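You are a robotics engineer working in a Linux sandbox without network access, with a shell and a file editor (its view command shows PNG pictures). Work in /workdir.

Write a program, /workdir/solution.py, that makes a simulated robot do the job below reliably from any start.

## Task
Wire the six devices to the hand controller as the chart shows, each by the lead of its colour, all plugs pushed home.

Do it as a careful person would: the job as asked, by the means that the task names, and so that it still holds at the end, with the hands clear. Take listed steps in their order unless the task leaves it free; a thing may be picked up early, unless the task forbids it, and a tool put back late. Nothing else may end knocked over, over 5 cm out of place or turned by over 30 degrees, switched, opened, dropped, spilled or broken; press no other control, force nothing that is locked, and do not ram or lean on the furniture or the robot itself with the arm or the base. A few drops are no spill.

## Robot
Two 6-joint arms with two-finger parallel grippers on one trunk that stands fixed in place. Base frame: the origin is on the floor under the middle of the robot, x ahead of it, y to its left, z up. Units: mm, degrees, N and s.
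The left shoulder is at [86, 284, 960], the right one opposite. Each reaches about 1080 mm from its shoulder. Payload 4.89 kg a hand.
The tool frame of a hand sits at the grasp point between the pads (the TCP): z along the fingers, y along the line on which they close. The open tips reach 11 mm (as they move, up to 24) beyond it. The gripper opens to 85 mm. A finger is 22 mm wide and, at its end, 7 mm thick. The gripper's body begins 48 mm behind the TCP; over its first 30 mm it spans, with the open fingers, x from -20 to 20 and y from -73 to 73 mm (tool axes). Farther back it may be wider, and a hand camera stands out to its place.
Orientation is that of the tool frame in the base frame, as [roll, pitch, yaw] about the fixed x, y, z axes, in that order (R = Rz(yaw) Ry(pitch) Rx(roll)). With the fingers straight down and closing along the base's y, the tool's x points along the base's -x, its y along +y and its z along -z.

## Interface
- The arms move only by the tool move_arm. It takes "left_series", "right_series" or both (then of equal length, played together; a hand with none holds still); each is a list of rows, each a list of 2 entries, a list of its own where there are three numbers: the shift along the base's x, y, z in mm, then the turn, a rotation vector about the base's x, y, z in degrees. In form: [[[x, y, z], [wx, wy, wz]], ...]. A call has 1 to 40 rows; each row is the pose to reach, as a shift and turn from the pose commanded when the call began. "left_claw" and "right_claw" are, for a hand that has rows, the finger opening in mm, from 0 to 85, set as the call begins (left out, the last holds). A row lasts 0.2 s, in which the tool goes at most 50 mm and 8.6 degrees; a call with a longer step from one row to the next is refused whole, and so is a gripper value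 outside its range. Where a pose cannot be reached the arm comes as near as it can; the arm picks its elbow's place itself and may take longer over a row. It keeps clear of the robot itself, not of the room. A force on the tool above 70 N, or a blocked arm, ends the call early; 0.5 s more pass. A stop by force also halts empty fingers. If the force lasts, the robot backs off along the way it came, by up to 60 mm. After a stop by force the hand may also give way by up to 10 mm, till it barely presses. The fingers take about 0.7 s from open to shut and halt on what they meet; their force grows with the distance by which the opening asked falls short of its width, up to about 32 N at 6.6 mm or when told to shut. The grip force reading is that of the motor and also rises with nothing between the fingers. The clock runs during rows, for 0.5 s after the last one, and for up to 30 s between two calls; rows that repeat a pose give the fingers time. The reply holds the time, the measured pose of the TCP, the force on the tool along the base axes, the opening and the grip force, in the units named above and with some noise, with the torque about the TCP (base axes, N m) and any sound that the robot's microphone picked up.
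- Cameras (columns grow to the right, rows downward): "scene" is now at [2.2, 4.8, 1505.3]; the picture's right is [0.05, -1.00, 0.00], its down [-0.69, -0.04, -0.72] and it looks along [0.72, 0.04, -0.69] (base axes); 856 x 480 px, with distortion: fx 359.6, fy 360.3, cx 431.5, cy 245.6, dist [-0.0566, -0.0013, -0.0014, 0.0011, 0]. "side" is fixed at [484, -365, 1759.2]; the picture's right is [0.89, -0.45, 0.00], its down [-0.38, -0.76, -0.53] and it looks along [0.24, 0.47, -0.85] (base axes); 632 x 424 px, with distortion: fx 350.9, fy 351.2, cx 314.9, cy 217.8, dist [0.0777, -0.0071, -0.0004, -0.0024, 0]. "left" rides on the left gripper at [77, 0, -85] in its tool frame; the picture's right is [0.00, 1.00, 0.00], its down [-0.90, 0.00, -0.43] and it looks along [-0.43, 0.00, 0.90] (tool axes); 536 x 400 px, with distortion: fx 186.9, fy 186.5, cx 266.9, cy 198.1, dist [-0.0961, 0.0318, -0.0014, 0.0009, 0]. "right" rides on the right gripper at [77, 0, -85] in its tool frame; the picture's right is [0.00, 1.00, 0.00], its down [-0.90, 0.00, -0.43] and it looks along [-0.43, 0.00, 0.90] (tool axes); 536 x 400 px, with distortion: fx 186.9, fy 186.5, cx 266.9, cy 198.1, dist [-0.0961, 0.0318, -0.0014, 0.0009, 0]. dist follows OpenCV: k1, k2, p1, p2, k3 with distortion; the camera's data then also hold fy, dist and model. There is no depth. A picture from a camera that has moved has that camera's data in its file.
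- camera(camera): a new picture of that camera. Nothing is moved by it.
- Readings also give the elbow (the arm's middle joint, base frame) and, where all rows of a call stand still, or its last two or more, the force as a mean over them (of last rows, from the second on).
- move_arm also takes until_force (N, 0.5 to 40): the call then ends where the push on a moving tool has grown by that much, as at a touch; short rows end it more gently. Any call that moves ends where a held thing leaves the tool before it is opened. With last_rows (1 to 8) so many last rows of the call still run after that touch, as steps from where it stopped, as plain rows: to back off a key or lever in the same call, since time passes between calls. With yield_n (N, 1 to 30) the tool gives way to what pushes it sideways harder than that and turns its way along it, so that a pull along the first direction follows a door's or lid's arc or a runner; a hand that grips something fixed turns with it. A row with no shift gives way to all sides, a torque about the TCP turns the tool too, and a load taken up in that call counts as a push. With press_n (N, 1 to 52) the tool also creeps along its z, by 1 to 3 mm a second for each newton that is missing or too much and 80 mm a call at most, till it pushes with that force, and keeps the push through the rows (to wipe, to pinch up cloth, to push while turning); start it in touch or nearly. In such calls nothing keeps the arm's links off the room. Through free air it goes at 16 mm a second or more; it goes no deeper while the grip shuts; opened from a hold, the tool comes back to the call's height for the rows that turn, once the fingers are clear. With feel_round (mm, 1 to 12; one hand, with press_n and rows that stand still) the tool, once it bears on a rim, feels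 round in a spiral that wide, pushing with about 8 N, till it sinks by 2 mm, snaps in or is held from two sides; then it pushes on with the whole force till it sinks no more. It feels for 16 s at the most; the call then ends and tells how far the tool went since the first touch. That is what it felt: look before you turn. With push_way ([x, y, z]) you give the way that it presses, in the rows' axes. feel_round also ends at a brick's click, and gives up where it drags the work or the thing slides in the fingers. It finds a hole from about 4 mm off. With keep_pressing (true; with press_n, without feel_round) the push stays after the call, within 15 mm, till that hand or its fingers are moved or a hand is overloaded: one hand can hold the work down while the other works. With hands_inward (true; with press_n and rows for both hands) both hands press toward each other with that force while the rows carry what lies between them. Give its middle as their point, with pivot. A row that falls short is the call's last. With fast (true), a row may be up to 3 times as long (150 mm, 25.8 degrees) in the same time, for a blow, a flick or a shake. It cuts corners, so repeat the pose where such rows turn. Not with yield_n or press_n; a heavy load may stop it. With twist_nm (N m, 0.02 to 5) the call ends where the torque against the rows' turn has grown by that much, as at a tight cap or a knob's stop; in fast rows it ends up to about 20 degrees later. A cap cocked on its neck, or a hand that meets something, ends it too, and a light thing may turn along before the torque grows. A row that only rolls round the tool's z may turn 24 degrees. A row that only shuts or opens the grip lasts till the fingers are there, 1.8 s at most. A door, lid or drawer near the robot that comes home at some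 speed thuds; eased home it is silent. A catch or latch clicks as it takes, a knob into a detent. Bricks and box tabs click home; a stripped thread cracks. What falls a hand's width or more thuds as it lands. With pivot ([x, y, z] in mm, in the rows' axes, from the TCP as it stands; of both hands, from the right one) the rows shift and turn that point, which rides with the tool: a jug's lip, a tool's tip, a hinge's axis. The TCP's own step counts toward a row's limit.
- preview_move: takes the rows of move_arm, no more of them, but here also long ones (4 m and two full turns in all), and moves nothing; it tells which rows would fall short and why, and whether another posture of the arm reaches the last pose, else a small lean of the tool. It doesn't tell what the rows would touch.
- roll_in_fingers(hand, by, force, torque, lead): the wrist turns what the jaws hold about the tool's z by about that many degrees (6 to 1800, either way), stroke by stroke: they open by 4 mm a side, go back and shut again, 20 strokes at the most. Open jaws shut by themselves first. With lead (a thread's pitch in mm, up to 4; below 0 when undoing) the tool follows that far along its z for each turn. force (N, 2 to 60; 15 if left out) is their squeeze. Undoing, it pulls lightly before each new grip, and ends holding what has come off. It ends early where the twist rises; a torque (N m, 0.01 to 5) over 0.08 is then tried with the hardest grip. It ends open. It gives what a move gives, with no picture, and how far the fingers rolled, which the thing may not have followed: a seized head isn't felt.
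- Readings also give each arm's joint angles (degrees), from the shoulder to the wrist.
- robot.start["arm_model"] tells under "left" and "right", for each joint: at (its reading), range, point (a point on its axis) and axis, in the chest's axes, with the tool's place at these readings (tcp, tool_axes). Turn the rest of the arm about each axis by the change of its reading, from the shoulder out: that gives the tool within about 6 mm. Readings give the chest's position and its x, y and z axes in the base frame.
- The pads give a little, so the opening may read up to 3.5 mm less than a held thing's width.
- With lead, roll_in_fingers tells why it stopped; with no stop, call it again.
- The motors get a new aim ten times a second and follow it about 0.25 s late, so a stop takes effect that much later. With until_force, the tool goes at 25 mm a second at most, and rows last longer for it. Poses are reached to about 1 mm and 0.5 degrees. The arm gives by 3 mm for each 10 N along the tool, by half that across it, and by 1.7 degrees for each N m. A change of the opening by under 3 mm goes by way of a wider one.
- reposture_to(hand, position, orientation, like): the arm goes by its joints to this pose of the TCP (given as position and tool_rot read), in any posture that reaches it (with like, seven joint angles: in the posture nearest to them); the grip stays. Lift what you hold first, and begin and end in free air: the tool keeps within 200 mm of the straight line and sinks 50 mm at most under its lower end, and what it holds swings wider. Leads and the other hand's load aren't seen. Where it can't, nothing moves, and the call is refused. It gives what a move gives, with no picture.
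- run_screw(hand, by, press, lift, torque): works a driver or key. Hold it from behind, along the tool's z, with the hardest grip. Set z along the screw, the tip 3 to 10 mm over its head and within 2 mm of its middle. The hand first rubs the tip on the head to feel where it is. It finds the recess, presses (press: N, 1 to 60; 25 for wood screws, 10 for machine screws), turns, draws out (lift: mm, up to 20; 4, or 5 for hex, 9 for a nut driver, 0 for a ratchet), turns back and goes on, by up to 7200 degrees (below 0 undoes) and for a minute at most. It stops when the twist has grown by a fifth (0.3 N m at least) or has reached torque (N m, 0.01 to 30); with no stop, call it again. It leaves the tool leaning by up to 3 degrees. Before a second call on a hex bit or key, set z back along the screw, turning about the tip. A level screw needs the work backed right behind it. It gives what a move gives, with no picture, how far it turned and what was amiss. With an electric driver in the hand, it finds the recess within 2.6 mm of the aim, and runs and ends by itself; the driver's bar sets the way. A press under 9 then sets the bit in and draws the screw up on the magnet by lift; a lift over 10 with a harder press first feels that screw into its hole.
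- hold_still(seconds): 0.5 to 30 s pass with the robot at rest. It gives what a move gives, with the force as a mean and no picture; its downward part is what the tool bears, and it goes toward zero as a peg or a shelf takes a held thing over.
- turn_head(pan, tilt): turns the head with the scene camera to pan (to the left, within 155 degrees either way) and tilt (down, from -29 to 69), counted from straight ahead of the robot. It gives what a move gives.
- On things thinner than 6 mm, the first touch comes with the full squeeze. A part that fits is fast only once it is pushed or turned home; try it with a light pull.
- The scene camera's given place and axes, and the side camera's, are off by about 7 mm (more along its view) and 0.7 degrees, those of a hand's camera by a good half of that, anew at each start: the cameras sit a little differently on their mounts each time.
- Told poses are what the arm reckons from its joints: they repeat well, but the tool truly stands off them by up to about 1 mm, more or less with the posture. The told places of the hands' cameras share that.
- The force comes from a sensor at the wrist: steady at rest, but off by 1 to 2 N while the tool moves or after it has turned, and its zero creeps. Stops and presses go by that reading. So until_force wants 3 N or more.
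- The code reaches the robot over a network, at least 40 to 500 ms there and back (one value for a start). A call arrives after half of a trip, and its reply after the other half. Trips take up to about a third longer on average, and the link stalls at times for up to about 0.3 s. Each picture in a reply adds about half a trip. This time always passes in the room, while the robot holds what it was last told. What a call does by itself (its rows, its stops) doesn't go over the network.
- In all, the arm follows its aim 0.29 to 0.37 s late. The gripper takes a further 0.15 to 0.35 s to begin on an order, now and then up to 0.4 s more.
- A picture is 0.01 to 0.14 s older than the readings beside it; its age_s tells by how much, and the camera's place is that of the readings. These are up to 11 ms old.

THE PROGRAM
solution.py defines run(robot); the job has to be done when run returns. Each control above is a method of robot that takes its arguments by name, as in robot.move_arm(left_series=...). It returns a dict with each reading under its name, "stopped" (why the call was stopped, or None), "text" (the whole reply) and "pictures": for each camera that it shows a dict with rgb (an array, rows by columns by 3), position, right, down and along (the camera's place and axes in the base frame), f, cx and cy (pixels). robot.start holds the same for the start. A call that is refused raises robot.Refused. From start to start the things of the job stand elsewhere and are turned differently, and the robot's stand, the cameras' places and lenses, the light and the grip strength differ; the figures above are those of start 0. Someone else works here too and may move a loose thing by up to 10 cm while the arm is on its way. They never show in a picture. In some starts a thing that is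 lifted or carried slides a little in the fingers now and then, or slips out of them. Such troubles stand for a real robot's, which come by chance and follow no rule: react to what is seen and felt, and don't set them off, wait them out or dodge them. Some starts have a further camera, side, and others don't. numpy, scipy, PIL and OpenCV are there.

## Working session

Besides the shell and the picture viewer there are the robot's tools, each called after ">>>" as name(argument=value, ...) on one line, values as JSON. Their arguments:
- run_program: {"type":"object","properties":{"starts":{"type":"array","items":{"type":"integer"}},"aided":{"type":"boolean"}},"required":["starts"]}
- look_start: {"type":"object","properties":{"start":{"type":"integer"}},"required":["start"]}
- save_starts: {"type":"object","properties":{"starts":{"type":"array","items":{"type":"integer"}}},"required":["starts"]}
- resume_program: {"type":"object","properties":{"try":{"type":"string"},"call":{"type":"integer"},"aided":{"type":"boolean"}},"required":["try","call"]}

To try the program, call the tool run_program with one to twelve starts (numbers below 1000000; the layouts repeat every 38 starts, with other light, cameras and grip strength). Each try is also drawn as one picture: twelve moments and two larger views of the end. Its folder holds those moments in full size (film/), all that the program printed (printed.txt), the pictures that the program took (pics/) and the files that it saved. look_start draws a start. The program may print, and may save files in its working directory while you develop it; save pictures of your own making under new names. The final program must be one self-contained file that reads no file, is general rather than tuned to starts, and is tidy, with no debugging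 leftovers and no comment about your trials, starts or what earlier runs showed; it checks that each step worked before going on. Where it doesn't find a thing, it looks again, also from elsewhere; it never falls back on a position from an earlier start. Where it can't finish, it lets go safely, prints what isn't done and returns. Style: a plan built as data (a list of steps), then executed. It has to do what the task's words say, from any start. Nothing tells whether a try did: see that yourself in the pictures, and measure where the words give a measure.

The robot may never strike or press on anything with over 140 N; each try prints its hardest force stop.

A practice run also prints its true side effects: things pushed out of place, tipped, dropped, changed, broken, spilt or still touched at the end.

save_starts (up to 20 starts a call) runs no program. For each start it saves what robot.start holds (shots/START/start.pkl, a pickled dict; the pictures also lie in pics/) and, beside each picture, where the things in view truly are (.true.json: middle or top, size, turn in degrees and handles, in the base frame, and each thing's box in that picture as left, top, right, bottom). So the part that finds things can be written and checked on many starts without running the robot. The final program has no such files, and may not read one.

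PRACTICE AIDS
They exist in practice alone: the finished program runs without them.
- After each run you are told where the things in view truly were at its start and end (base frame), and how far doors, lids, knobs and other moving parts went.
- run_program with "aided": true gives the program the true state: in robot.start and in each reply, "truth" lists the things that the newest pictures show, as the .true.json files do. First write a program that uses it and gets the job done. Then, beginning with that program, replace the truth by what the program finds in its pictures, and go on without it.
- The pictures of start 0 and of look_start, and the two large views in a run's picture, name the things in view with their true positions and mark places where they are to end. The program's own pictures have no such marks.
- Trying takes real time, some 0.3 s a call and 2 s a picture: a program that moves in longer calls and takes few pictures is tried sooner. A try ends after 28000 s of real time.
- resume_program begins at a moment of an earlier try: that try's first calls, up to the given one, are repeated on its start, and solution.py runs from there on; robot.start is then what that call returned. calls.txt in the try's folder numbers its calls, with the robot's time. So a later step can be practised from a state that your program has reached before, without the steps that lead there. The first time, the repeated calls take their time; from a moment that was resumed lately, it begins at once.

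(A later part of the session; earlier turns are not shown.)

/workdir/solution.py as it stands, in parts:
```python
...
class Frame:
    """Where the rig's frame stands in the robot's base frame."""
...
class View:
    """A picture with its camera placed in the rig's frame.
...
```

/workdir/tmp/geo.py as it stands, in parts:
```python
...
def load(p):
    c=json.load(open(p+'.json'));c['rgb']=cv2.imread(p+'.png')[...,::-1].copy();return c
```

>>> run_program(starts=[0,2,14,16,19,28,8,34])

```text
start 0: the program ran to its end; ended at 77 s after 49 calls; force stops 0; side effects: none; picture: runs/006_start0/film.png
truly, at the start (base frame, mm): yellow lead middle [804.0, -214.0, 743.0]; yellow plug middle [898.0, -218.0, 746.0], turned -105.0 degrees; yellow plug middle [935.0, -263.0, 746.0], turned -98.0 degrees; blue lead middle [829.0, 420.0, 743.0]; blue plug middle [919.0, 423.0, 747.0], turned -76.0 degrees; blue plug middle [964.0, 469.0, 747.0], turned -76.0 degrees; white lead middle [823.0, 657.0, 742.0]; white plug middle [901.0, 615.0, 745.0], turned -105.0 degrees; white plug middle [963.0, 634.0, 745.0], turned -105.0 degrees; black lead middle [807.0, -159.0, 743.0]; black plug middle [883.0, -120.0, 745.0], turned -76.0 degrees; black plug middle [948.0, -135.0, 745.0], turned -80.0 degrees; green lead middle [670.0, 521.0, 742.0]; green plug middle [760.0, 511.0, 746.0], turned -84.0 degrees; green plug middle [811.0, 550.0, 746.0], turned -84.0 degrees; red lead middle [656.0, -311.0, 742.0]
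truly, at the end (base frame, mm): yellow lead middle [804.0, -214.0, 743.0]; yellow plug middle [898.0, -218.0, 746.0], turned -105.0 degrees; yellow plug middle [935.0, -263.0, 746.0], turned -98.0 degrees; blue lead middle [829.0, 420.0, 743.0]; blue plug middle [919.0, 423.0, 747.0], turned -76.0 degrees; blue plug middle [964.0, 469.0, 747.0], turned -76.0 degrees; white lead middle [823.0, 657.0, 742.0]; white plug middle [901.0, 615.0, 745.0], turned -105.0 degrees; white plug middle [963.0, 634.0, 745.0], turned -105.0 degrees; black lead middle [807.0, -159.0, 743.0]; black plug middle [883.0, -120.0, 745.0], turned -76.0 degrees; black plug middle [948.0, -135.0, 745.0], turned -80.0 degrees; green lead middle [670.0, 521.0, 742.0]; green plug middle [760.0, 511.0, 746.0], turned -84.0 degrees; green plug middle [811.0, 550.0, 746.0], turned -84.0 degrees; red lead middle [656.0, -311.0, 742.0]
coarse Frame(origin=array([794.78442841, 150.49718061, 740.        ]), yaw=np.float64(0.17429603949156622))
ctrl Frame(origin=array([788.10464254, 149.26500517, 740.        ]), yaw=np.float64(-0.09349052765707624)) 0.92736626
(-10, 0, 125, 0, 35) 283 None [-0.3 -0.4 -0.1]
(-25, -40, 80, 0, 25) 251 None [-0.3 -0.2 -0.1]
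(-25, 70, 80, 0, 25) 295 None [0.  0.1 0. ]
(-30, 70, 95, -40, 35) 328 None [-0.  -0.   0.3]
(-30, 10, 95, 35, 35) 250 None [0.3 0.4 0.7]
(-40, 30, 70, 0, 45) 348 None [-0.   0.1  0.3]
(-30, 30, 130, 0, 15) 236 None [-0.1  0.2  0.4]
adjust left [788.98 148.58 740.41] -0.14 [ 0.4   1.83  0.47  0.22  0.04 -0.18] 0.092 75
adjust left [789.01 148.47 740.36] -0.14 [ 0.33  1.86  0.49  0.23  0.04 -0.17] 0.05 75
adjust left [788.98 148.54 740.43] -0.12 [ 0.34  1.89  0.4   0.23  0.06 -0.18] 0.061 75
CAL left [np.float64(788.9792022292622), np.float64(148.53743905348608), np.float64(740.4328644878931), np.float64(-0.11644743978112837), np.float64(0.336193772136839), np.float64(1.8871631688556894), np.float64(0.40276026717613644), np.float64(0.23298045027208408), np.float64(0.05961976534145471), np.float64(-0.18490710936069926)]
(-60, 230, 200, 0, 0) 208 None [-0.5  0.5 -0.1]
(-50, 420, 200, 0, 0) 184 None [-0.3  0.5 -0.1]
(130, 400, 200, 0, 15) 92 None [-0.   0.  -0.2]
ctrl Frame(origin=array([788.91062713, 144.60241467, 740.43286449]), yaw=np.float64(-1.02224009888669)) 0.91297394
(-10, 0, 125, 0, 35) 110 None [-0.1  0.5 -0.4]
(-25, 40, 80, 0, 25) 70 None [-0.  0. -0.]
(-25, -70, 80, 0, 25) 147 None [-0.1 -0.1  0.6]
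(-30, -70, 95, 40, 35) 208 None [ 0.1  0.  -0. ]
(-30, -10, 95, -35, 35) 58 None [-0.2 -0.4 -0.2]
(-40, -30, 70, 0, 45) 172 None [0.1 0.1 0.4]
(-30, -30, 130, 0, 15) 84 None [-0.4  0.4 -0.5]
adjust right [789.69 149.72 741.83] -0.08 [ 4.32  0.93 -1.52 -0.27  0.48 -0.02] 0.121 73
adjust right [789.78 149.64 741.99] -0.11 [ 4.38  0.97 -1.52 -0.31  0.44 -0.  ] 0.127 75
adjust right [789.76 149.76 741.93] -0.13 [ 4.39  0.97 -1.52 -0.29  0.47  0.01] 0.109 75
CAL right [np.float64(789.7571375853655), np.float64(149.75638187621416), np.float64(741.926430411695), np.float64(-0.12680801228541663), np.float64(4.386440420683057), np.float64(0.9748058115941), np.float64(-1.5154566076868912), np.float64(-0.2877521465609842), np.float64(0.46513049917865046), np.float64(0.009194183252553513)]
(-60, -230, 200, 0, 0) 132 None [ 0.3  0.2 -0.4]
(-50, -420, 200, 0, 0) 184 None [ 0.  -0.5  0.3]
(130, -400, 200, 0, 15) 85 None [-0.  -0.1  0.2]

start 2: the program ran to its end; ended at 70 s after 49 calls; force stops 0; side effects: none; picture: runs/006_start2/film.png
truly, at the start (base frame, mm): yellow lead middle [835.0, -452.0, 743.0]; yellow plug middle [914.0, -410.0, 746.0], turned -77.0 degrees; yellow plug middle [977.0, -428.0, 746.0], turned -75.0 degrees; blue lead middle [673.0, 220.0, 742.0]; blue plug middle [763.0, 219.0, 747.0], turned -78.0 degrees; blue plug middle [810.0, 264.0, 747.0], turned -78.0 degrees; white lead middle [702.0, 397.0, 742.0]; white plug middle [782.0, 360.0, 745.0], turned -102.0 degrees; white plug middle [843.0, 382.0, 745.0], turned -102.0 degrees; black lead middle [803.0, -371.0, 742.0]; black plug middle [874.0, -318.0, 745.0], turned -67.0 degrees; black plug middle [938.0, -328.0, 745.0], turned -67.0 degrees; green lead middle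 [753.0, 324.0, 742.0]; green plug middle [842.0, 305.0, 746.0], turned -89.0 degrees; green plug middle [897.0, 340.0, 746.0], turned -89.0 degrees; red lead middle [798.0, -482.0, 743.0]
truly, at the end (base frame, mm): yellow lead middle [835.0, -452.0, 743.0]; yellow plug middle [914.0, -410.0, 746.0], turned -77.0 degrees; yellow plug middle [977.0, -428.0, 746.0], turned -75.0 degrees; blue lead middle [673.0, 220.0, 742.0]; blue plug middle [763.0, 219.0, 747.0], turned -78.0 degrees; blue plug middle [810.0, 264.0, 747.0], turned -78.0 degrees; white lead middle [702.0, 397.0, 742.0]; white plug middle [782.0, 360.0, 745.0], turned -102.0 degrees; white plug middle [843.0, 382.0, 745.0], turned -102.0 degrees; black lead middle [803.0, -371.0, 742.0]; black plug middle [874.0, -318.0, 745.0], turned -67.0 degrees; black plug middle [938.0, -328.0, 745.0], turned -67.0 degrees; green lead middle [753.0, 324.0, 742.0]; green plug middle [842.0, 305.0, 746.0], turned -89.0 degrees; green plug middle [897.0, 340.0, 746.0], turned -89.0 degrees; red lead middle [798.0, -482.0, 743.0]
 740.        ]), yaw=np.float64(0.4575400189438141))
ctrl Frame(origin=array([783.81911879, -55.63239083, 740.        ]), yaw=np.float64(0.0604460597180741)) 0.9637406
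(-10, 0, 125, 0, 35) 175 None [ 0.1  0.6 -0.3]
(-25, -40, 80, 0, 25) 137 None [-0.4  0.2 -0.1]
(-25, 70, 80, 0, 25) 205 None [ 0.1 -0.1 -0.2]
(-30, 70, 95, -40, 35) 260 None [ 0.   0.6 -0.1]
(-30, 10, 95, 35, 35) 128 None [-0.3  0.4 -0.1]
(-40, 30, 70, 0, 45) 239 None [-0.3  0.7  0.7]
(-30, 30, 130, 0, 15) 143 None [ 0.1 -0.1 -0.2]
adjust left [789.62 -51.17 740.4 ] -0.09 [ 5.670e+00  3.000e-02  1.127e+01  7.000e-02 -2.800e-01  1.000e-02] 0.082 70
adjust left [789.71 -51.08 740.55] -0.07 [ 5.72  0.2  11.28  0.07 -0.27  0.  ] 0.037 74
adjust left [789.67 -51.11 740.55] -0.08 [ 5.750e+00  2.200e-01  1.126e+01  8.000e-02 -2.800e-01  1.000e-02] 0.034 74
CAL left [np.float64(789.6748089017378), np.float64(-51.11422261795206), np.float64(740.5535533137468), np.float64(-0.07891890636655038), np.float64(5.748300320519621), np.float64(0.2172394502574976), np.float64(11.2587318513004), np.float64(0.0841015398417036), np.float64(-0.28277759102359096), np.float64(0.009853267696903431)]
(-60, 230, 200, 0, 0) 169 None [-0.5  0.2 -0.4]
(-50, 420, 200, 0, 0) 197 None [-0.1  0.3 -0.1]
(130, 400, 200, 0, 15) 99 None [-0.3  0.2  0.2]
ctrl Frame(origin=array([789.43873718, -49.66471794, 740.55355331]), yaw=np.float64(-1.3981073743522374)) 0.8970344
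(-10, 0, 125, 0, 35) 231 None [-0.1  0.6 -0. ]
(-25, 40, 80, 0, 25) 195 None [-0.5 -0.2  0.1]
(-25, -70, 80, 0, 25) 255 None [-0.2  0.3  0. ]
(-30, -70, 95, 40, 35) 302 None [-0.2 -0.1 -0.2]
(-30, -10, 95, -35, 35) 189 None [-0.3  0.2  0.4]
(-40, -30, 70, 0, 45) 296 None [0.1 0.1 0.3]
(-30, -30, 130, 0, 15) 193 None [-0.2  0.3  0. ]
adjust right [789.85 -50.3  740.8 ] -0.04 [-0.18  3.64 -2.47  0.22  0.16 -0.55] 0.109 74
adjust right [789.76 -50.39 740.77] -0.01 [-0.27  3.6  -2.52  0.23  0.17 -0.58] 0.142 74
adjust right [789.79 -50.37 740.68] -0.03 [-0.24  3.43 -2.44  0.2   0.16 -0.56] 0.152 74
CAL right [np.float64(789.7874740540896), np.float64(-50.37090735121657), np.float64(740.6770282496167), np.float64(-0.027217450591707493), np.float64(-0.23977399709837213), np.float64(3.434189223455095), np.float64(-2.443327039177623), np.float64(0.19912122557050313), np.float64(0.16438989167588763), np.float64(-0.5587661281630699)]
(-60, -230, 200, 0, 0) 195 None [0.3 0.3 0. ]
(-50, -420, 200, 0, 0) 198 None [-0.   0.   0.1]
(130, -400, 200, 0, 15) 102 None [ 0.4  0.4 -0.3]

start 14: the program ran to its end; ended at 68 s after 49 calls; force stops 0; side effects: none; picture: runs/006_start14/film.png
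truly, at the start (base frame, mm): yellow lead middle [706.0, -555.0, 743.0]; yellow plug middle [781.0, -508.0, 746.0], turned -71.0 degrees; yellow plug middle [848.0, -525.0, 746.0], turned -76.0 degrees; blue lead middle [806.0, 184.0, 743.0]; blue plug middle [885.0, 141.0, 747.0], turned -106.0 degrees; blue plug middle [947.0, 159.0, 747.0], turned -106.0 degrees; white lead middle [875.0, 349.0, 742.0]; white plug middle [942.0, 290.0, 745.0], turned -119.0 degrees; white plug middle [1006.0, 294.0, 745.0], turned -119.0 degrees; black lead middle [782.0, -501.0, 742.0]; black plug middle [848.0, -449.0, 745.0], turned -71.0 degrees; black plug middle [921.0, -458.0, 745.0], turned -66.0 degrees; green lead middle [677.0, 296.0, 742.0]; green plug middle [748.0, 240.0, 746.0], turned -116.0 degrees; green plug middle [812.0, 246.0, 746.0], turned -116.0 degrees; red lead middle [854.0, -579.0, 742.0]
truly, at the end (base frame, mm): yellow lead middle [706.0, -555.0, 743.0]; yellow plug middle [781.0, -508.0, 746.0], turned -71.0 degrees; yellow plug middle [848.0, -525.0, 746.0], turned -76.0 degrees; blue lead middle [806.0, 184.0, 743.0]; blue plug middle [885.0, 141.0, 747.0], turned -106.0 degrees; blue plug middle [947.0, 159.0, 747.0], turned -106.0 degrees; white lead middle [875.0, 349.0, 742.0]; white plug middle [942.0, 290.0, 745.0], turned -119.0 degrees; white plug middle [1006.0, 294.0, 745.0], turned -119.0 degrees; black lead middle [782.0, -501.0, 742.0]; black plug middle [848.0, -449.0, 745.0], turned -71.0 degrees; black plug middle [921.0, -458.0, 745.0], turned -66.0 degrees; green lead middle [677.0, 296.0, 742.0]; green plug middle [748.0, 240.0, 746.0], turned -116.0 degrees; green plug middle [812.0, 246.0, 746.0], turned -116.0 degrees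; red lead middle [854.0, -579.0, 742.0]
 791.84310205, -157.71080955,  740.        ]), yaw=np.float64(0.08131240510259266))
ctrl Frame(origin=array([ 793.45315615, -150.20532966,  740.        ]), yaw=np.float64(0.6578486082118775)) 0.90879136
(-10, 0, 125, 0, 35) 103 None [-0.6  0.  -0.2]
(-25, -40, 80, 0, 25) 64 None [-0.6 -0.  -0.1]
(-25, 70, 80, 0, 25) 140 None [-0.6  0.6  0.2]
(-30, 70, 95, -40, 35) 201 None [-0.4  0.5  0.2]
(-30, 10, 95, 35, 35) 52 None [ 0.1  0.3 -0.3]
(-40, 30, 70, 0, 45) 166 None [-0.3  0.6  0.7]
(-30, 30, 130, 0, 15) 77 None [-0.4  0.6  0.2]
adjust left [ 790.03 -151.24  739.98] -0.08 [-1.19  0.69 -3.06  0.32 -0.33  0.26] 0.097 72
adjust left [ 790.1  -151.17  739.99] -0.06 [-1.16  0.88 -3.03  0.36 -0.32  0.24] 0.036 72
adjust left [ 790.07 -151.31  740.04] -0.05 [-1.33  0.87 -3.1   0.36 -0.3   0.23] 0.053 72
CAL left [np.float64(790.069073305818), np.float64(-151.31062569453007), np.float64(740.0388601304948), np.float64(-0.04803288931302206), np.float64(-1.333936543279464), np.float64(0.8733021659953442), np.float64(-3.104926339247042), np.float64(0.35956135905215936), np.float64(-0.3011034381762644), np.float64(0.23058594212264463)]
(-60, 230, 200, 0, 0) 132 None [-0.3  0.6  0.2]
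(-50, 420, 200, 0, 0) 184 None [-0.6  0.4  0.2]
(130, 400, 200, 0, 15) 84 None [-0.9  0.2  0.1]
ctrl Frame(origin=array([ 790.97269024, -148.99395435,  740.03886013]), yaw=np.float64(-0.48469517618800795)) 0.9248782
(-10, 0, 125, 0, 35) 280 None [-0.2  0.1 -0.2]
(-25, 40, 80, 0, 25) 248 None [0.1 0.2 0.1]
(-25, -70, 80, 0, 25) 292 None [-0.   0.  -0.2]
(-30, -70, 95, 40, 35) 327 None [-0.5  0.2  0.4]
(-30, -10, 95, -35, 35) 246 None [-0.   0.6  0.5]
(-40, -30, 70, 0, 45) 345 None [-0.3 -0.1  0.2]
(-30, -30, 130, 0, 15) 233 None [ 0.3 -0.1  0.3]
adjust right [ 790.65 -150.68  741.02] -0.07 [-1.35 -0.28 -0.67 -0.25  0.04  0.06] 0.09 75
adjust right [ 790.62 -150.79  740.96] -0.02 [-1.55 -0.36 -0.59 -0.26  0.08  0.03] 0.098 75
adjust right [ 790.54 -150.68  740.98] -0.05 [-1.43 -0.42 -0.7  -0.27  0.06  0.04] 0.083 75
CAL right [np.float64(790.5366745023649), np.float64(-150.6825704249634), np.float64(740.9807170843951), np.float64(-0.04802431577235673), np.float64(-1.4282950336562135), np.float64(-0.41871228635721913), np.float64(-0.7003701327214682), np.float64(-0.26564689642219474), np.float64(0.06493242150268506), np.float64(0.04474722593738788)]
(-60, -230, 200, 0, 0) 207 None [-0.2  0.1 -0.3]
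(-50, -420, 200, 0, 0) 184 None [-0.4  0.5 -0.1]
(130, -400, 200, 0, 15) 91 None [-0.2  0.8 -0.3]

start 16: the program ran to its end; ended at 76 s after 49 calls; force stops 0; side effects: none; picture: runs/006_start16/film.png
truly, at the start (base frame, mm): yellow lead middle [856.0, -366.0, 744.0]; yellow plug middle [936.0, -315.0, 746.0], turned -89.0 degrees; yellow plug middle [992.0, -348.0, 746.0], turned -89.0 degrees; blue lead middle [670.0, 143.0, 742.0]; blue plug middle [758.0, 162.0, 747.0], turned -65.0 degrees; blue plug middle [793.0, 215.0, 747.0], turned -65.0 degrees; white lead middle [716.0, 467.0, 742.0]; white plug middle [794.0, 427.0, 745.0], turned -104.0 degrees; white plug middle [856.0, 447.0, 745.0], turned -104.0 degrees; black lead middle [676.0, -279.0, 742.0]; black plug middle [763.0, -291.0, 745.0], turned -111.0 degrees; black plug middle [802.0, -343.0, 745.0], turned -111.0 degrees; green lead middle [859.0, 330.0, 742.0]; green plug middle [947.0, 307.0, 746.0], turned -92.0 degrees; green plug middle [1003.0, 339.0, 746.0], turned -92.0 degrees; red lead middle [919.0, -424.0, 742.0]
truly, at the end (base frame, mm): yellow lead middle [856.0, -366.0, 744.0]; yellow plug middle [936.0, -315.0, 746.0], turned -89.0 degrees; yellow plug middle [992.0, -348.0, 746.0], turned -89.0 degrees; blue lead middle [670.0, 143.0, 742.0]; blue plug middle [758.0, 162.0, 747.0], turned -65.0 degrees; blue plug middle [793.0, 215.0, 747.0], turned -65.0 degrees; white lead middle [716.0, 467.0, 742.0]; white plug middle [794.0, 427.0, 745.0], turned -104.0 degrees; white plug middle [856.0, 447.0, 745.0], turned -104.0 degrees; black lead middle [676.0, -279.0, 742.0]; black plug middle [763.0, -291.0, 745.0], turned -111.0 degrees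; black plug middle [802.0, -343.0, 745.0], turned -111.0 degrees; green lead middle [859.0, 330.0, 742.0]; green plug middle [947.0, 307.0, 746.0], turned -92.0 degrees; green plug middle [1003.0, 339.0, 746.0], turned -92.0 degrees; red lead middle [919.0, -424.0, 742.0]
coarse Frame(origin=array([838.99388313, -63.59119823, 740.        ]), yaw=np.float64(0.39005879915409225))
ctrl Frame(origin=array([837.97811922, -54.90464367, 740.        ]), yaw=np.float64(1.340062186580004)) 0.9064875
(-10, 0, 125, 0, 35) 130 None [-0.5  0.1  0.2]
(-25, -40, 80, 0, 25) 93 None [-0.5  0.   0.2]
(-25, 70, 80, 0, 25) 160 None [-0.3  0.3  0.4]
(-30, 70, 95, -40, 35) 213 None [0.4 0.2 0.6]
(-30, 10, 95, 35, 35) 85 None [-0.5  0.3  0.1]
(-40, 30, 70, 0, 45) 194 None [0.1 0.3 0.6]
(-30, 30, 130, 0, 15) 98 None [-0.1  0.3  0.6]
adjust left [839.18 -49.63 740.36] 0.05 [ 1.77  1.98 -1.97 -0.18 -0.04  0.39] 0.104 76
adjust left [839.18 -49.72 740.24] 0.05 [ 1.69  1.75 -1.86 -0.21 -0.05  0.38] 0.059 76
adjust left [839.1  -49.62 740.22] 0.03 [ 1.86  1.71 -1.92 -0.21 -0.06  0.39] 0.066 76
CAL left [np.float64(839.0955430323614), np.float64(-49.61867871983275), np.float64(740.2214204008409), np.float64(0.03398395064245494), np.float64(1.8589574971697147), np.float64(1.7129609306679474), np.float64(-1.9223817619299863), np.float64(-0.20769692769482367), np.float64(-0.06492224890733928), np.float64(0.39220386884117603)]
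(-60, 230, 200, 0, 0) 126 None [0.1 0.4 0.8]
(-50, 420, 200, 0, 0) 152 None [ 0.3  0.5 -0.1]
(130, 400, 200, 0, 15) 52 None [-0.3 -0.1  0.1]
ctrl Frame(origin=array([839.80616865, -44.96702239, 740.2214204 ]), yaw=np.float64(-0.457068853201395)) 0.93422204
(-10, 0, 125, 0, 35) 186 None [-0.   0.3  0.2]
(-25, 40, 80, 0, 25) 152 None [0.4 0.1 0.5]
(-25, -70, 80, 0, 25) 207 None [ 0.1 -0.1 -0.3]
(-30, -70, 95, 40, 35) 250 None [0.5 0.4 0.5]
(-30, -10, 95, -35, 35) 148 None [0.  0.4 0.7]
(-40, -30, 70, 0, 45) 251 None [0.1 0.1 0.4]
(-30, -30, 130, 0, 15) 147 None [0.1 0.1 0.4]
adjust right [839.44 -50.29 741.54] -0.09 [-3.86  0.44  0.79 -0.13 -0.22 -0.13] 0.103 73
adjust right [839.45 -50.21 741.64] -0.1 [-3.75  0.48  0.75 -0.14 -0.23 -0.12] 0.081 74
adjust right [839.51 -50.28 741.6 ] -0.12 [-3.77  0.45  0.82 -0.15 -0.25 -0.11] 0.1 74
CAL right [np.float64(839.5062089269259), np.float64(-50.2776981651306), np.float64(741.5960829829844), np.float64(-0.12002487899897016), np.float64(-3.770006006086681), np.float64(0.44580789870651055), np.float64(0.8209784059668224), np.float64(-0.15112160996903773), np.float64(-0.24724968189830054), np.float64(-0.10967382671078812)]
(-60, -230, 200, 0, 0) 149 None [0.1 0.1 0.5]
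(-50, -420, 200, 0, 0) 151 None [-0.   0.1 -0.2]
(130, -400, 200, 0, 15) 54 None [-0.4 -0.1  0.5]

start 19: the program ran to its end; ended at 75 s after 49 calls; force stops 0; side effects: none; picture: runs/006_start19/film.png
truly, at the start (base frame, mm): yellow lead middle [768.0, -475.0, 742.0]; yellow plug middle [846.0, -429.0, 746.0], turned -72.0 degrees; yellow plug middle [908.0, -444.0, 746.0], turned -72.0 degrees; blue lead middle [790.0, 222.0, 743.0]; blue plug middle [873.0, 257.0, 747.0], turned -55.0 degrees; blue plug middle [898.0, 317.0, 747.0], turned -55.0 degrees; white lead middle [858.0, 396.0, 742.0]; white plug middle [945.0, 381.0, 745.0], turned -87.0 degrees; white plug middle [998.0, 418.0, 745.0], turned -87.0 degrees; black lead middle [848.0, -370.0, 742.0]; black plug middle [932.0, -344.0, 745.0], turned -86.0 degrees; black plug middle [989.0, -374.0, 745.0], turned -86.0 degrees; green lead middle [633.0, 345.0, 742.0]; green plug middle [708.0, 295.0, 746.0], turned -111.0 degrees; green plug middle [772.0, 307.0, 746.0], turned -111.0 degrees; red lead middle [641.0, -541.0, 742.0]
truly, at the end (base frame, mm): yellow lead middle [768.0, -475.0, 742.0]; yellow plug middle [846.0, -429.0, 746.0], turned -72.0 degrees; yellow plug middle [908.0, -444.0, 746.0], turned -72.0 degrees; blue lead middle [790.0, 222.0, 743.0]; blue plug middle [873.0, 257.0, 747.0], turned -55.0 degrees; blue plug middle [898.0, 317.0, 747.0], turned -55.0 degrees; white lead middle [858.0, 396.0, 742.0]; white plug middle [945.0, 381.0, 745.0], turned -87.0 degrees; white plug middle [998.0, 418.0, 745.0], turned -87.0 degrees; black lead middle [848.0, -370.0, 742.0]; black plug middle [932.0, -344.0, 745.0], turned -86.0 degrees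; black plug middle [989.0, -374.0, 745.0], turned -86.0 degrees; green lead middle [633.0, 345.0, 742.0]; green plug middle [708.0, 295.0, 746.0], turned -111.0 degrees; green plug middle [772.0, 307.0, 746.0], turned -111.0 degrees; red lead middle [641.0, -541.0, 742.0]
coarse Frame(origin=array([778.96166415, -50.5660016 , 740.        ]), yaw=np.float64(0.20376581556383966))
ctrl Frame(origin=array([783.56282316, -50.6731382 , 740.        ]), yaw=np.float64(0.23344874104978808)) 0.92099994
(-10, 0, 125, 0, 35) 178 None [-0.7 -0.  -0.4]
(-25, -40, 80, 0, 25) 140 None [-0.5  0.5  0. ]
(-25, 70, 80, 0, 25) 208 None [-0.4  0.7 -0.2]
(-30, 70, 95, -40, 35) 263 None [-0.4  0.3  0.3]
(-30, 10, 95, 35, 35) 132 None [-0.8  0.4 -0.1]
(-40, 30, 70, 0, 45) 242 None [-0.4  1.  -0. ]
(-30, 30, 130, 0, 15) 146 None [-0.3  0.9 -0.3]
adjust left [790.16 -49.97 740.07] 0.12 [-0.31  3.86  5.75  0.11 -0.    0.19] 0.066 71
adjust left [790.18 -50.08 739.97] 0.14 [-0.41  3.73  5.83  0.09  0.01  0.18] 0.036 72
adjust left [790.16 -50.09 739.94] 0.13 [-0.45  3.6   5.84  0.07  0.01  0.18] 0.061 72
CAL left [np.float64(790.15700045532), np.float64(-50.0916362142472), np.float64(739.9356416546689), np.float64(0.12872217947557996), np.float64(-0.4524705610261053), np.float64(3.601687327130916), np.float64(5.844344322875221), np.float64(0.07048614406964433), np.float64(0.006816188232674152), np.float64(0.1810071602612532)]
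(-60, 230, 200, 0, 0) 170 None [-0.4  0.4 -0.1]
(-50, 420, 200, 0, 0) 198 None [ 0.1  0.6 -0. ]
(130, 400, 200, 0, 15) 100 None [-0.5  0.4 -0.4]
ctrl Frame(origin=array([794.18917746, -50.65874131, 739.93564165]), yaw=np.float64(0.6804760963947822)) 0.89042217
(-10, 0, 125, 0, 35) 230 None [-0.   0.4 -0.4]
(-25, 40, 80, 0, 25) 196 None [-0.1  0.3  0.2]
(-25, -70, 80, 0, 25) 251 None [ 0.1  0.6 -0.4]
(-30, -70, 95, 40, 35) 294 None [0.2 0.4 0.1]
(-30, -10, 95, -35, 35) 191 None [-0.3  0.4  0. ]
(-40, -30, 70, 0, 45) 295 None [ 0.5  1.2 -0.2]
(-30, -30, 130, 0, 15) 190 None [ 0.3  0.7 -0. ]
adjust right [789.9  -49.41 740.62] 0.11 [ 0.1  -1.16 -7.59 -0.28  0.06  0.35] 0.093 74
adjust right [789.9  -49.4  740.59] 0.12 [ 0.07 -1.15 -7.57 -0.27  0.07  0.35] 0.071 74
adjust right [789.89 -49.39 740.56] 0.08 [ 0.18 -1.21 -7.58 -0.27  0.04  0.36] 0.08 74
CAL right [np.float64(789.8897991806899), np.float64(-49.385472683401105), np.float64(740.5569240860128), np.float64(0.08375282302552699), np.float64(0.183829327082545), np.float64(-1.209239093208576), np.float64(-7.578606695853686), np.float64(-0.27086784119713253), np.float64(0.038783303204135276), np.float64(0.36367704869494866)]
(-60, -230, 200, 0, 0) 195 None [-0.3  0.3 -0.1]
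(-50, -420, 200, 0, 0) 197 None [0.1 0.2 0.1]
(130, -400, 200, 0, 15) 101 None [0.  0.9 0.2]

start 28: the program ran to its end; ended at 74 s after 49 calls; force stops 0; side effects: none; picture: runs/006_start28/film.png
truly, at the start (base frame, mm): yellow lead middle [629.0, -375.0, 742.0]; yellow plug middle [713.0, -342.0, 746.0], turned -81.0 degrees; yellow plug middle [772.0, -366.0, 746.0], turned -81.0 degrees; blue lead middle [747.0, 238.0, 745.0]; blue plug middle [827.0, 186.0, 747.0], turned -109.0 degrees; blue plug middle [886.0, 215.0, 747.0], turned -111.0 degrees; white lead middle [644.0, 299.0, 742.0]; white plug middle [724.0, 336.0, 745.0], turned -52.0 degrees; white plug middle [747.0, 396.0, 745.0], turned -52.0 degrees; black lead middle [761.0, -399.0, 742.0]; black plug middle [845.0, -364.0, 745.0], turned -88.0 degrees; black plug middle [902.0, -396.0, 745.0], turned -88.0 degrees; green lead middle [816.0, 233.0, 742.0]; green plug middle [901.0, 268.0, 746.0], turned -54.0 degrees; green plug middle [924.0, 327.0, 746.0], turned -57.0 degrees; red lead middle [854.0, -478.0, 742.0]
truly, at the end (base frame, mm): yellow lead middle [629.0, -375.0, 742.0]; yellow plug middle [713.0, -342.0, 746.0], turned -81.0 degrees; yellow plug middle [772.0, -366.0, 746.0], turned -81.0 degrees; blue lead middle [747.0, 238.0, 745.0]; blue plug middle [827.0, 186.0, 747.0], turned -109.0 degrees; blue plug middle [886.0, 215.0, 747.0], turned -111.0 degrees; white lead middle [644.0, 299.0, 742.0]; white plug middle [724.0, 336.0, 745.0], turned -52.0 degrees; white plug middle [747.0, 396.0, 745.0], turned -52.0 degrees; black lead middle [761.0, -399.0, 742.0]; black plug middle [845.0, -364.0, 745.0], turned -88.0 degrees; black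 plug middle [902.0, -396.0, 745.0], turned -88.0 degrees; green lead middle [816.0, 233.0, 742.0]; green plug middle [901.0, 268.0, 746.0], turned -54.0 degrees; green plug middle [924.0, 327.0, 746.0], turned -57.0 degrees; red lead middle [854.0, -478.0, 742.0]
(origin=array([800.65445516, -97.82629273, 740.        ]), yaw=np.float64(-0.10162207648355212))
ctrl Frame(origin=array([787.13608883, -99.78696612, 740.        ]), yaw=np.float64(-0.1527896480526337)) 0.96152157
(-10, 0, 125, 0, 35) 144 None [-0.6  0.5  0. ]
(-25, -40, 80, 0, 25) 106 None [-0.5  0.5  0.3]
(-25, 70, 80, 0, 25) 177 None [-0.4  0.5  0. ]
(-30, 70, 95, -40, 35) 234 None [-0.1  0.2  0.4]
(-30, 10, 95, 35, 35) 95 None [-0.4  0.7  0.6]
(-40, 30, 70, 0, 45) 207 None [-0.7  1.3  0.3]
(-30, 30, 130, 0, 15) 114 None [-0.2  0.6  0.3]
adjust left [ 789.1  -100.23  740.63] -0.04 [-1.36  0.48  7.46  0.3   0.16 -0.05] 0.093 74
adjust left [ 789.11 -100.18  740.71] -0.03 [-1.26  0.58  7.43  0.31  0.15 -0.05] 0.054 74
adjust left [ 789.12 -100.15  740.8 ] -0.02 [-1.22  0.73  7.38  0.33  0.15 -0.05] 0.048 74
CAL left [np.float64(789.123132420485), np.float64(-100.15377455996328), np.float64(740.7999134569723), np.float64(-0.020788930784095896), np.float64(-1.216382175555727), np.float64(0.7317638312167115), np.float64(7.382361818007448), np.float64(0.33145628975147107), np.float64(0.15007229388751997), np.float64(-0.05086092806319608)]
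(-60, 230, 200, 0, 0) 153 None [-0.6  0.6  0.3]
(-50, 420, 200, 0, 0) 193 None [-0.1  0.6  0.2]
(130, 400, 200, 0, 15) 94 None [-0.5  0.5  0.1]
ctrl Frame(origin=array([ 786.58622841, -101.82380837,  740.79991346]), yaw=np.float64(0.15133842763546018)) 0.94887716
(-10, 0, 125, 0, 35) 262 None [-0.2 -0.2 -0. ]
(-25, 40, 80, 0, 25) 229 None [-0.1  0.4 -0. ]
(-25, -70, 80, 0, 25) 279 None [0.4 0.7 0.1]
(-30, -70, 95, 40, 35) 318 None [-0.1 -0.   0. ]
(-30, -10, 95, -35, 35) 226 None [0.1 0.5 0.2]
(-40, -30, 70, 0, 45) 328 None [ 0.4  0.4 -0.2]
(-30, -30, 130, 0, 15) 219 None [ 0.1  0.3 -0.5]
adjust right [ 788.83 -100.88  739.88] 0.06 [-1.61 -0.88  7.37  0.21  0.33  0.38] 0.109 76
adjust right [ 788.84 -100.76  739.9 ] 0.06 [-1.5  -0.79  7.3   0.23  0.34  0.38] 0.123 76
adjust right [ 788.84 -100.82  739.84] 0.05 [-1.55 -0.84  7.33  0.23  0.33  0.38] 0.129 76
CAL right [np.float64(788.8385015903725), np.float64(-100.81586254696778), np.float64(739.8436072868457), np.float64(0.05188615827415782), np.float64(-1.5480504273286044), np.float64(-0.8376500459532497), np.float64(7.332080733391121), np.float64(0.23015766209013985), np.float64(0.3276223548141971), np.float64(0.3765669326418019)]
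(-60, -230, 200, 0, 0) 204 None [-0.2  0.2 -0. ]
(-50, -420, 200, 0, 0) 193 None [-0.1  0.2 -0.5]
(130, -400, 200, 0, 15) 99 None [0.1 0.4 0. ]

start 8: the program ran to its end; ended at 75 s after 49 calls; force stops 0; side effects: none; picture: runs/006_start8/film.png
truly, at the start (base frame, mm): yellow lead middle [663.0, -436.0, 744.0]; yellow plug middle [727.0, -371.0, 746.0], turned -58.0 degrees; yellow plug middle [796.0, -379.0, 746.0], turned -62.0 degrees; blue lead middle [650.0, 259.0, 742.0]; blue plug middle [735.0, 230.0, 747.0], turned -96.0 degrees; blue plug middle [793.0, 257.0, 747.0], turned -96.0 degrees; white lead middle [754.0, 533.0, 742.0]; white plug middle [818.0, 472.0, 745.0], turned -121.0 degrees; white plug middle [883.0, 473.0, 745.0], turned -121.0 degrees; black lead middle [841.0, -301.0, 742.0]; black plug middle [929.0, -300.0, 745.0], turned -103.0 degrees; black plug middle [975.0, -345.0, 745.0], turned -103.0 degrees; green lead middle [822.0, 434.0, 742.0]; green plug middle [885.0, 370.0, 746.0], turned -127.0 degrees; green plug middle [949.0, 364.0, 746.0], turned -127.0 degrees; red lead middle [689.0, -460.0, 744.0]
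truly, at the end (base frame, mm): yellow lead middle [663.0, -436.0, 744.0]; yellow plug middle [727.0, -371.0, 746.0], turned -58.0 degrees; yellow plug middle [796.0, -379.0, 746.0], turned -62.0 degrees; blue lead middle [650.0, 259.0, 742.0]; blue plug middle [735.0, 230.0, 747.0], turned -96.0 degrees; blue plug middle [793.0, 257.0, 747.0], turned -96.0 degrees; white lead middle [754.0, 533.0, 742.0]; white plug middle [818.0, 472.0, 745.0], turned -121.0 degrees; white plug middle [883.0, 473.0, 745.0], turned -121.0 degrees; black lead middle [841.0, -301.0, 742.0]; black plug middle [929.0, -300.0, 745.0], turned -103.0 degrees; black plug middle [975.0, -345.0, 745.0], turned -103.0 degrees; green lead middle [822.0, 434.0, 742.0]; green plug middle [885.0, 370.0, 746.0], turned -127.0 degrees; green plug middle [949.0, 364.0, 746.0], turned -127.0 degrees; red lead middle [689.0, -460.0, 744.0]
5486968446))
ctrl Frame(origin=array([783.9679438 ,   1.53828699, 740.        ]), yaw=np.float64(0.4400187528596904)) 0.9223777
(-10, 0, 125, 0, 35) 210 None [-0.1  0.1  0.5]
(-25, -40, 80, 0, 25) 173 None [-0.3  0.2  0.5]
(-25, 70, 80, 0, 25) 236 None [-0.3  0.3  0.1]
(-30, 70, 95, -40, 35) 287 None [-0.5  0.1  0.6]
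(-30, 10, 95, 35, 35) 166 None [-0.5  0.1  0.3]
(-40, 30, 70, 0, 45) 274 None [-0.2  0.3  0.5]
(-30, 30, 130, 0, 15) 174 None [0.4 0.7 0.3]
adjust left [ 7.9008e+02 -1.6000e-01  7.4051e+02] -0.09 [-0.53  3.05  4.96 -0.12 -0.31  0.03] 0.069 74
adjust left [ 7.9004e+02 -2.3000e-01  7.4052e+02] -0.11 [-0.61  3.02  4.92 -0.12 -0.31  0.04] 0.02 75
adjust left [ 7.9007e+02 -2.0000e-01  7.4043e+02] -0.11 [-0.55  2.89  5.02 -0.14 -0.32  0.05] 0.021 75
CAL left [np.float64(790.0650316381533), np.float64(-0.2023837406373415), np.float64(740.4265827013597), np.float64(-0.10994162394590493), np.float64(-0.5496110703422339), np.float64(2.8922082600435157), np.float64(5.0155364692574675), np.float64(-0.13749648332045936), np.float64(-0.316872290513487), np.float64(0.04802950924265439)]
(-60, 230, 200, 0, 0) 184 None [-0.3  0.8  0.6]
(-50, 420, 200, 0, 0) 199 None [-0.2  0.9  0.3]
(130, 400, 200, 0, 15) 101 None [-0.1 -0.2  0.2]
ctrl Frame(origin=array([ 7.89467030e+02, -2.09398451e-01,  7.40426583e+02]), yaw=np.float64(0.09369182282702102)) 0.8627851
(-10, 0, 125, 0, 35) 205 None [ 0.3  0.6 -0.1]
(-25, 40, 80, 0, 25) 169 None [-0.2  0.6 -0. ]
(-25, -70, 80, 0, 25) 231 None [ 0.6  0.5 -0.4]
(-30, -70, 95, 40, 35) 280 None [0.6 0.7 0.5]
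(-30, -10, 95, -35, 35) 162 None [-0.1  0.1  0.4]
(-40, -30, 70, 0, 45) 270 None [0.5 0.1 0.5]
(-30, -30, 130, 0, 15) 169 None [ 0.3  0.1 -0. ]
adjust right [ 7.8982e+02 -2.1000e-01  7.3990e+02] -0.16 [ 1.13  3.09 -8.49 -0.19 -0.01  0.66] 0.071 66
adjust right [ 7.8979e+02 -1.8000e-01  7.3999e+02] -0.14 [ 1.37  3.2  -8.51 -0.18 -0.05  0.65] 0.055 75
adjust right [ 7.8981e+02 -1.8000e-01  7.4002e+02] -0.14 [ 1.32  3.25 -8.52 -0.17 -0.04  0.65] 0.026 75
CAL right [np.float64(789.809589124303), np.float64(-0.17657675558213987), np.float64(740.0225979302053), np.float64(-0.13939569225387313), np.float64(1.3199834973333617), np.float64(3.2519531101276113), np.float64(-8.518056749987153), np.float64(-0.17029474653250598), np.float64(-0.04263677835299747), np.float64(0.6479070770398814)]
(-60, -230, 200, 0, 0) 185 None [ 0.2 -0.   0.2]
(-50, -420, 200, 0, 0) 201 None [-0.   0.5  0.1]
(130, -400, 200, 0, 15) 103 None [-0.2  0.6 -0.1]

start 34: the program ran to its end; ended at 71 s after 49 calls; force stops 0; side effects: none; picture: runs/006_start34/film.png
truly, at the start (base frame, mm): yellow lead middle [679.0, -317.0, 742.0]; yellow plug middle [767.0, -298.0, 746.0], turned -91.0 degrees; yellow plug middle [822.0, -333.0, 746.0], turned -91.0 degrees; blue lead middle [680.0, 382.0, 743.0]; blue plug middle [757.0, 336.0, 747.0], turned -108.0 degrees; blue plug middle [820.0, 351.0, 747.0], turned -108.0 degrees; white lead middle [768.0, 506.0, 744.0]; white plug middle [857.0, 505.0, 746.0], turned -75.0 degrees; white plug middle [902.0, 552.0, 745.0], turned -81.0 degrees; black lead middle [631.0, -195.0, 742.0]; black plug middle [719.0, -195.0, 745.0], turned -103.0 degrees; black plug middle [765.0, -240.0, 745.0], turned -103.0 degrees; green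 lead middle [786.0, 482.0, 744.0]; green plug middle [851.0, 422.0, 746.0], turned -120.0 degrees; green plug middle [918.0, 423.0, 746.0], turned -115.0 degrees; red lead middle [682.0, -387.0, 742.0]
truly, at the end (base frame, mm): yellow lead middle [679.0, -317.0, 742.0]; yellow plug middle [767.0, -298.0, 746.0], turned -91.0 degrees; yellow plug middle [822.0, -333.0, 746.0], turned -91.0 degrees; blue lead middle [680.0, 382.0, 743.0]; blue plug middle [757.0, 336.0, 747.0], turned -108.0 degrees; blue plug middle [820.0, 351.0, 747.0], turned -108.0 degrees; white lead middle [768.0, 506.0, 744.0]; white plug middle [857.0, 505.0, 746.0], turned -75.0 degrees; white plug middle [902.0, 552.0, 745.0], turned -81.0 degrees; black lead middle [631.0, -195.0, 742.0]; black plug middle [719.0, -195.0, 745.0], turned -103.0 degrees; black plug middle [765.0, -240.0, 745.0], turned -103.0 degrees; green lead middle [786.0, 482.0, 744.0]; green plug middle [851.0, 422.0, 746.0], turned -120.0 degrees; green plug middle [918.0, 423.0, 746.0], turned -115.0 degrees; red lead middle [682.0, -387.0, 742.0]
coarse Frame(origin=array([808.24477023,  64.02860654, 740.        ]), yaw=np.float64(-0.819077693949093))
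ctrl Frame(origin=array([789.45653293,  45.37202979, 740.        ]), yaw=np.float64(0.06417206174634704)) 0.9016879
(-10, 0, 125, 0, 35) 230 None [-0.4 -0.1 -0.1]
(-25, -40, 80, 0, 25) 195 None [-0.3 -0.4  0.1]
(-25, 70, 80, 0, 25) 253 None [-0.1  0.3  0. ]
(-30, 70, 95, -40, 35) 298 None [ 0.3  0.9 -0. ]
(-30, 10, 95, 35, 35) 190 None [-0.3 -0.1  0. ]
(-40, 30, 70, 0, 45) 296 None [-0.2  0.2  0.2]
(-30, 30, 130, 0, 15) 191 None [-0.2  0.8  0.2]
adjust left [790.08  49.24 740.4 ] -0.24 [ 3.42  2.07 -2.82 -0.19  0.06 -0.2 ] 0.112 75
adjust left [790.09  49.13 740.37] -0.23 [ 3.36  2.06 -2.79 -0.19  0.06 -0.2 ] 0.128 75
adjust left [790.04  49.13 740.39] -0.24 [ 3.38  2.08 -2.87 -0.18  0.04 -0.2 ] 0.131 75
CAL left [np.float64(790.0382571467909), np.float64(49.12785285008993), np.float64(740.3924982136776), np.float64(-0.23652819487226834), np.float64(3.3823181580224126), np.float64(2.0820510975666884), np.float64(-2.867244832311869), np.float64(-0.17559987664336554), np.float64(0.04445279376755284), np.float64(-0.20173366060165718)]
(-60, 230, 200, 0, 0) 194 None [-0.3  0.  -0.4]
(-50, 420, 200, 0, 0) 196 None [-0.5 -0.   0.1]
(130, 400, 200, 0, 15) 100 None [-0.1  0.2 -0.2]
ctrl Frame(origin=array([790.35526489,  49.73387523, 740.39249821]), yaw=np.float64(-1.420513202028568)) 0.9176853
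(-10, 0, 125, 0, 35) 171 None [ 0.1 -0.2  0.4]
(-25, 40, 80, 0, 25) 133 None [-0.   0.4 -0.1]
(-25, -70, 80, 0, 25) 203 None [-0.2  0.2 -0.1]
(-30, -70, 95, 40, 35) 258 None [0.2 0.7 0. ]
(-30, -10, 95, -35, 35) 124 None [ 0.   0.1 -0. ]
(-40, -30, 70, 0, 45) 235 None [-0.1  0.2  0.1]
(-30, -30, 130, 0, 15) 140 None [0.1 0.2 0. ]
adjust right [790.42  48.67 741.42] -0.14 [-0.6   1.24 -1.29 -0.19  0.12 -0.3 ] 0.104 75
adjust right [790.45  48.63 741.5 ] -0.11 [-0.68  1.48 -1.34 -0.15  0.14 -0.32] 0.066 75
adjust right [790.45  48.58 741.55] -0.12 [-0.68  1.48 -1.34 -0.16  0.13 -0.31] 0.08 75
CAL right [np.float64(790.448416305109), np.float64(48.58104070137038), np.float64(741.551278172676), np.float64(-0.1204851707577593), np.float64(-0.6811704274539089), np.float64(1.4776309557575515), np.float64(-1.3407977677998018), np.float64(-0.15858648597991526), np.float64(0.1296744729366575), np.float64(-0.3112902679471875)]
(-60, -230, 200, 0, 0) 170 None [ 0.1  0.5 -0.1]
(-50, -420, 200, 0, 0) 198 None [ 0.1  0.2 -0.2]
(130, -400, 200, 0, 15) 99 None [ 0.2  0.7 -0.1]
```

```bash
cd /workdir; cat > tmp/dat.py <<'E'
import sys,glob,re,json,pickle
sys.path.insert(0,'/workdir'); sys.path.insert(0,'/workdir/tmp')
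import numpy as np, cv2
from geo import load
import solution as S
def cal(run):
    out={}
    import os
    txt=open(run+'/printed.txt').read()
    for f in glob.glob(run+'/**/log.txt',recursive=True): txt+=open(f).read()
    for l in txt.split('\n'):
        if 'CAL ' in l:
            l=l[l.index('CAL '):]
            v=eval(l.split(' ',2)[2]); out[l.split()[1]]=(S.Frame(np.array(v[:3]),v[3]),np.array(v[4:]))
    return out
def views(run,hand=None):
    c=cal(run); out=[]
    for f in sorted(glob.glob(run+'/pics/*.png')):
        h=f[:-4].split('_')[-1]
        if h in c and '/000' not in f and hand in (None,h):
            v=S.View(load(f[:-4]),*c[h]); v.name=f.split('/')[-1][:-4]; out.append(v)
    return out
def view(run,name):
    c=cal(run); f=glob.glob(f'{run}/pics/{name}*.png')[0]; h=f[:-4].split('_')[-1]
    return S.View(load(f[:-4]),*c[h])
def sheet(ims,cols,out='tmp/a.png'):
    n=len(ims); ims=list(ims)+[ims[0]*0]*cols
    cv2.imwrite(out,np.vstack([np.hstack(ims[i:i+cols]) for i in range(0,n,cols)])[...,::-1].astype(np.uint8))
E
python3 - <<'E'
import sys; sys.path.insert(0,'tmp')
from dat import *
ims=[]
for s in (2,19,28,8):
    for h in S.SIDE:
        V=views(f'runs/006_start{s}',h)
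        ims+= [V[-2].rgb[:300],V[-1].rgb[:300]] if h=='left' else [V[-2].rgb[:300]]
sheet(ims,3)
E
```

```text
(no output)
```

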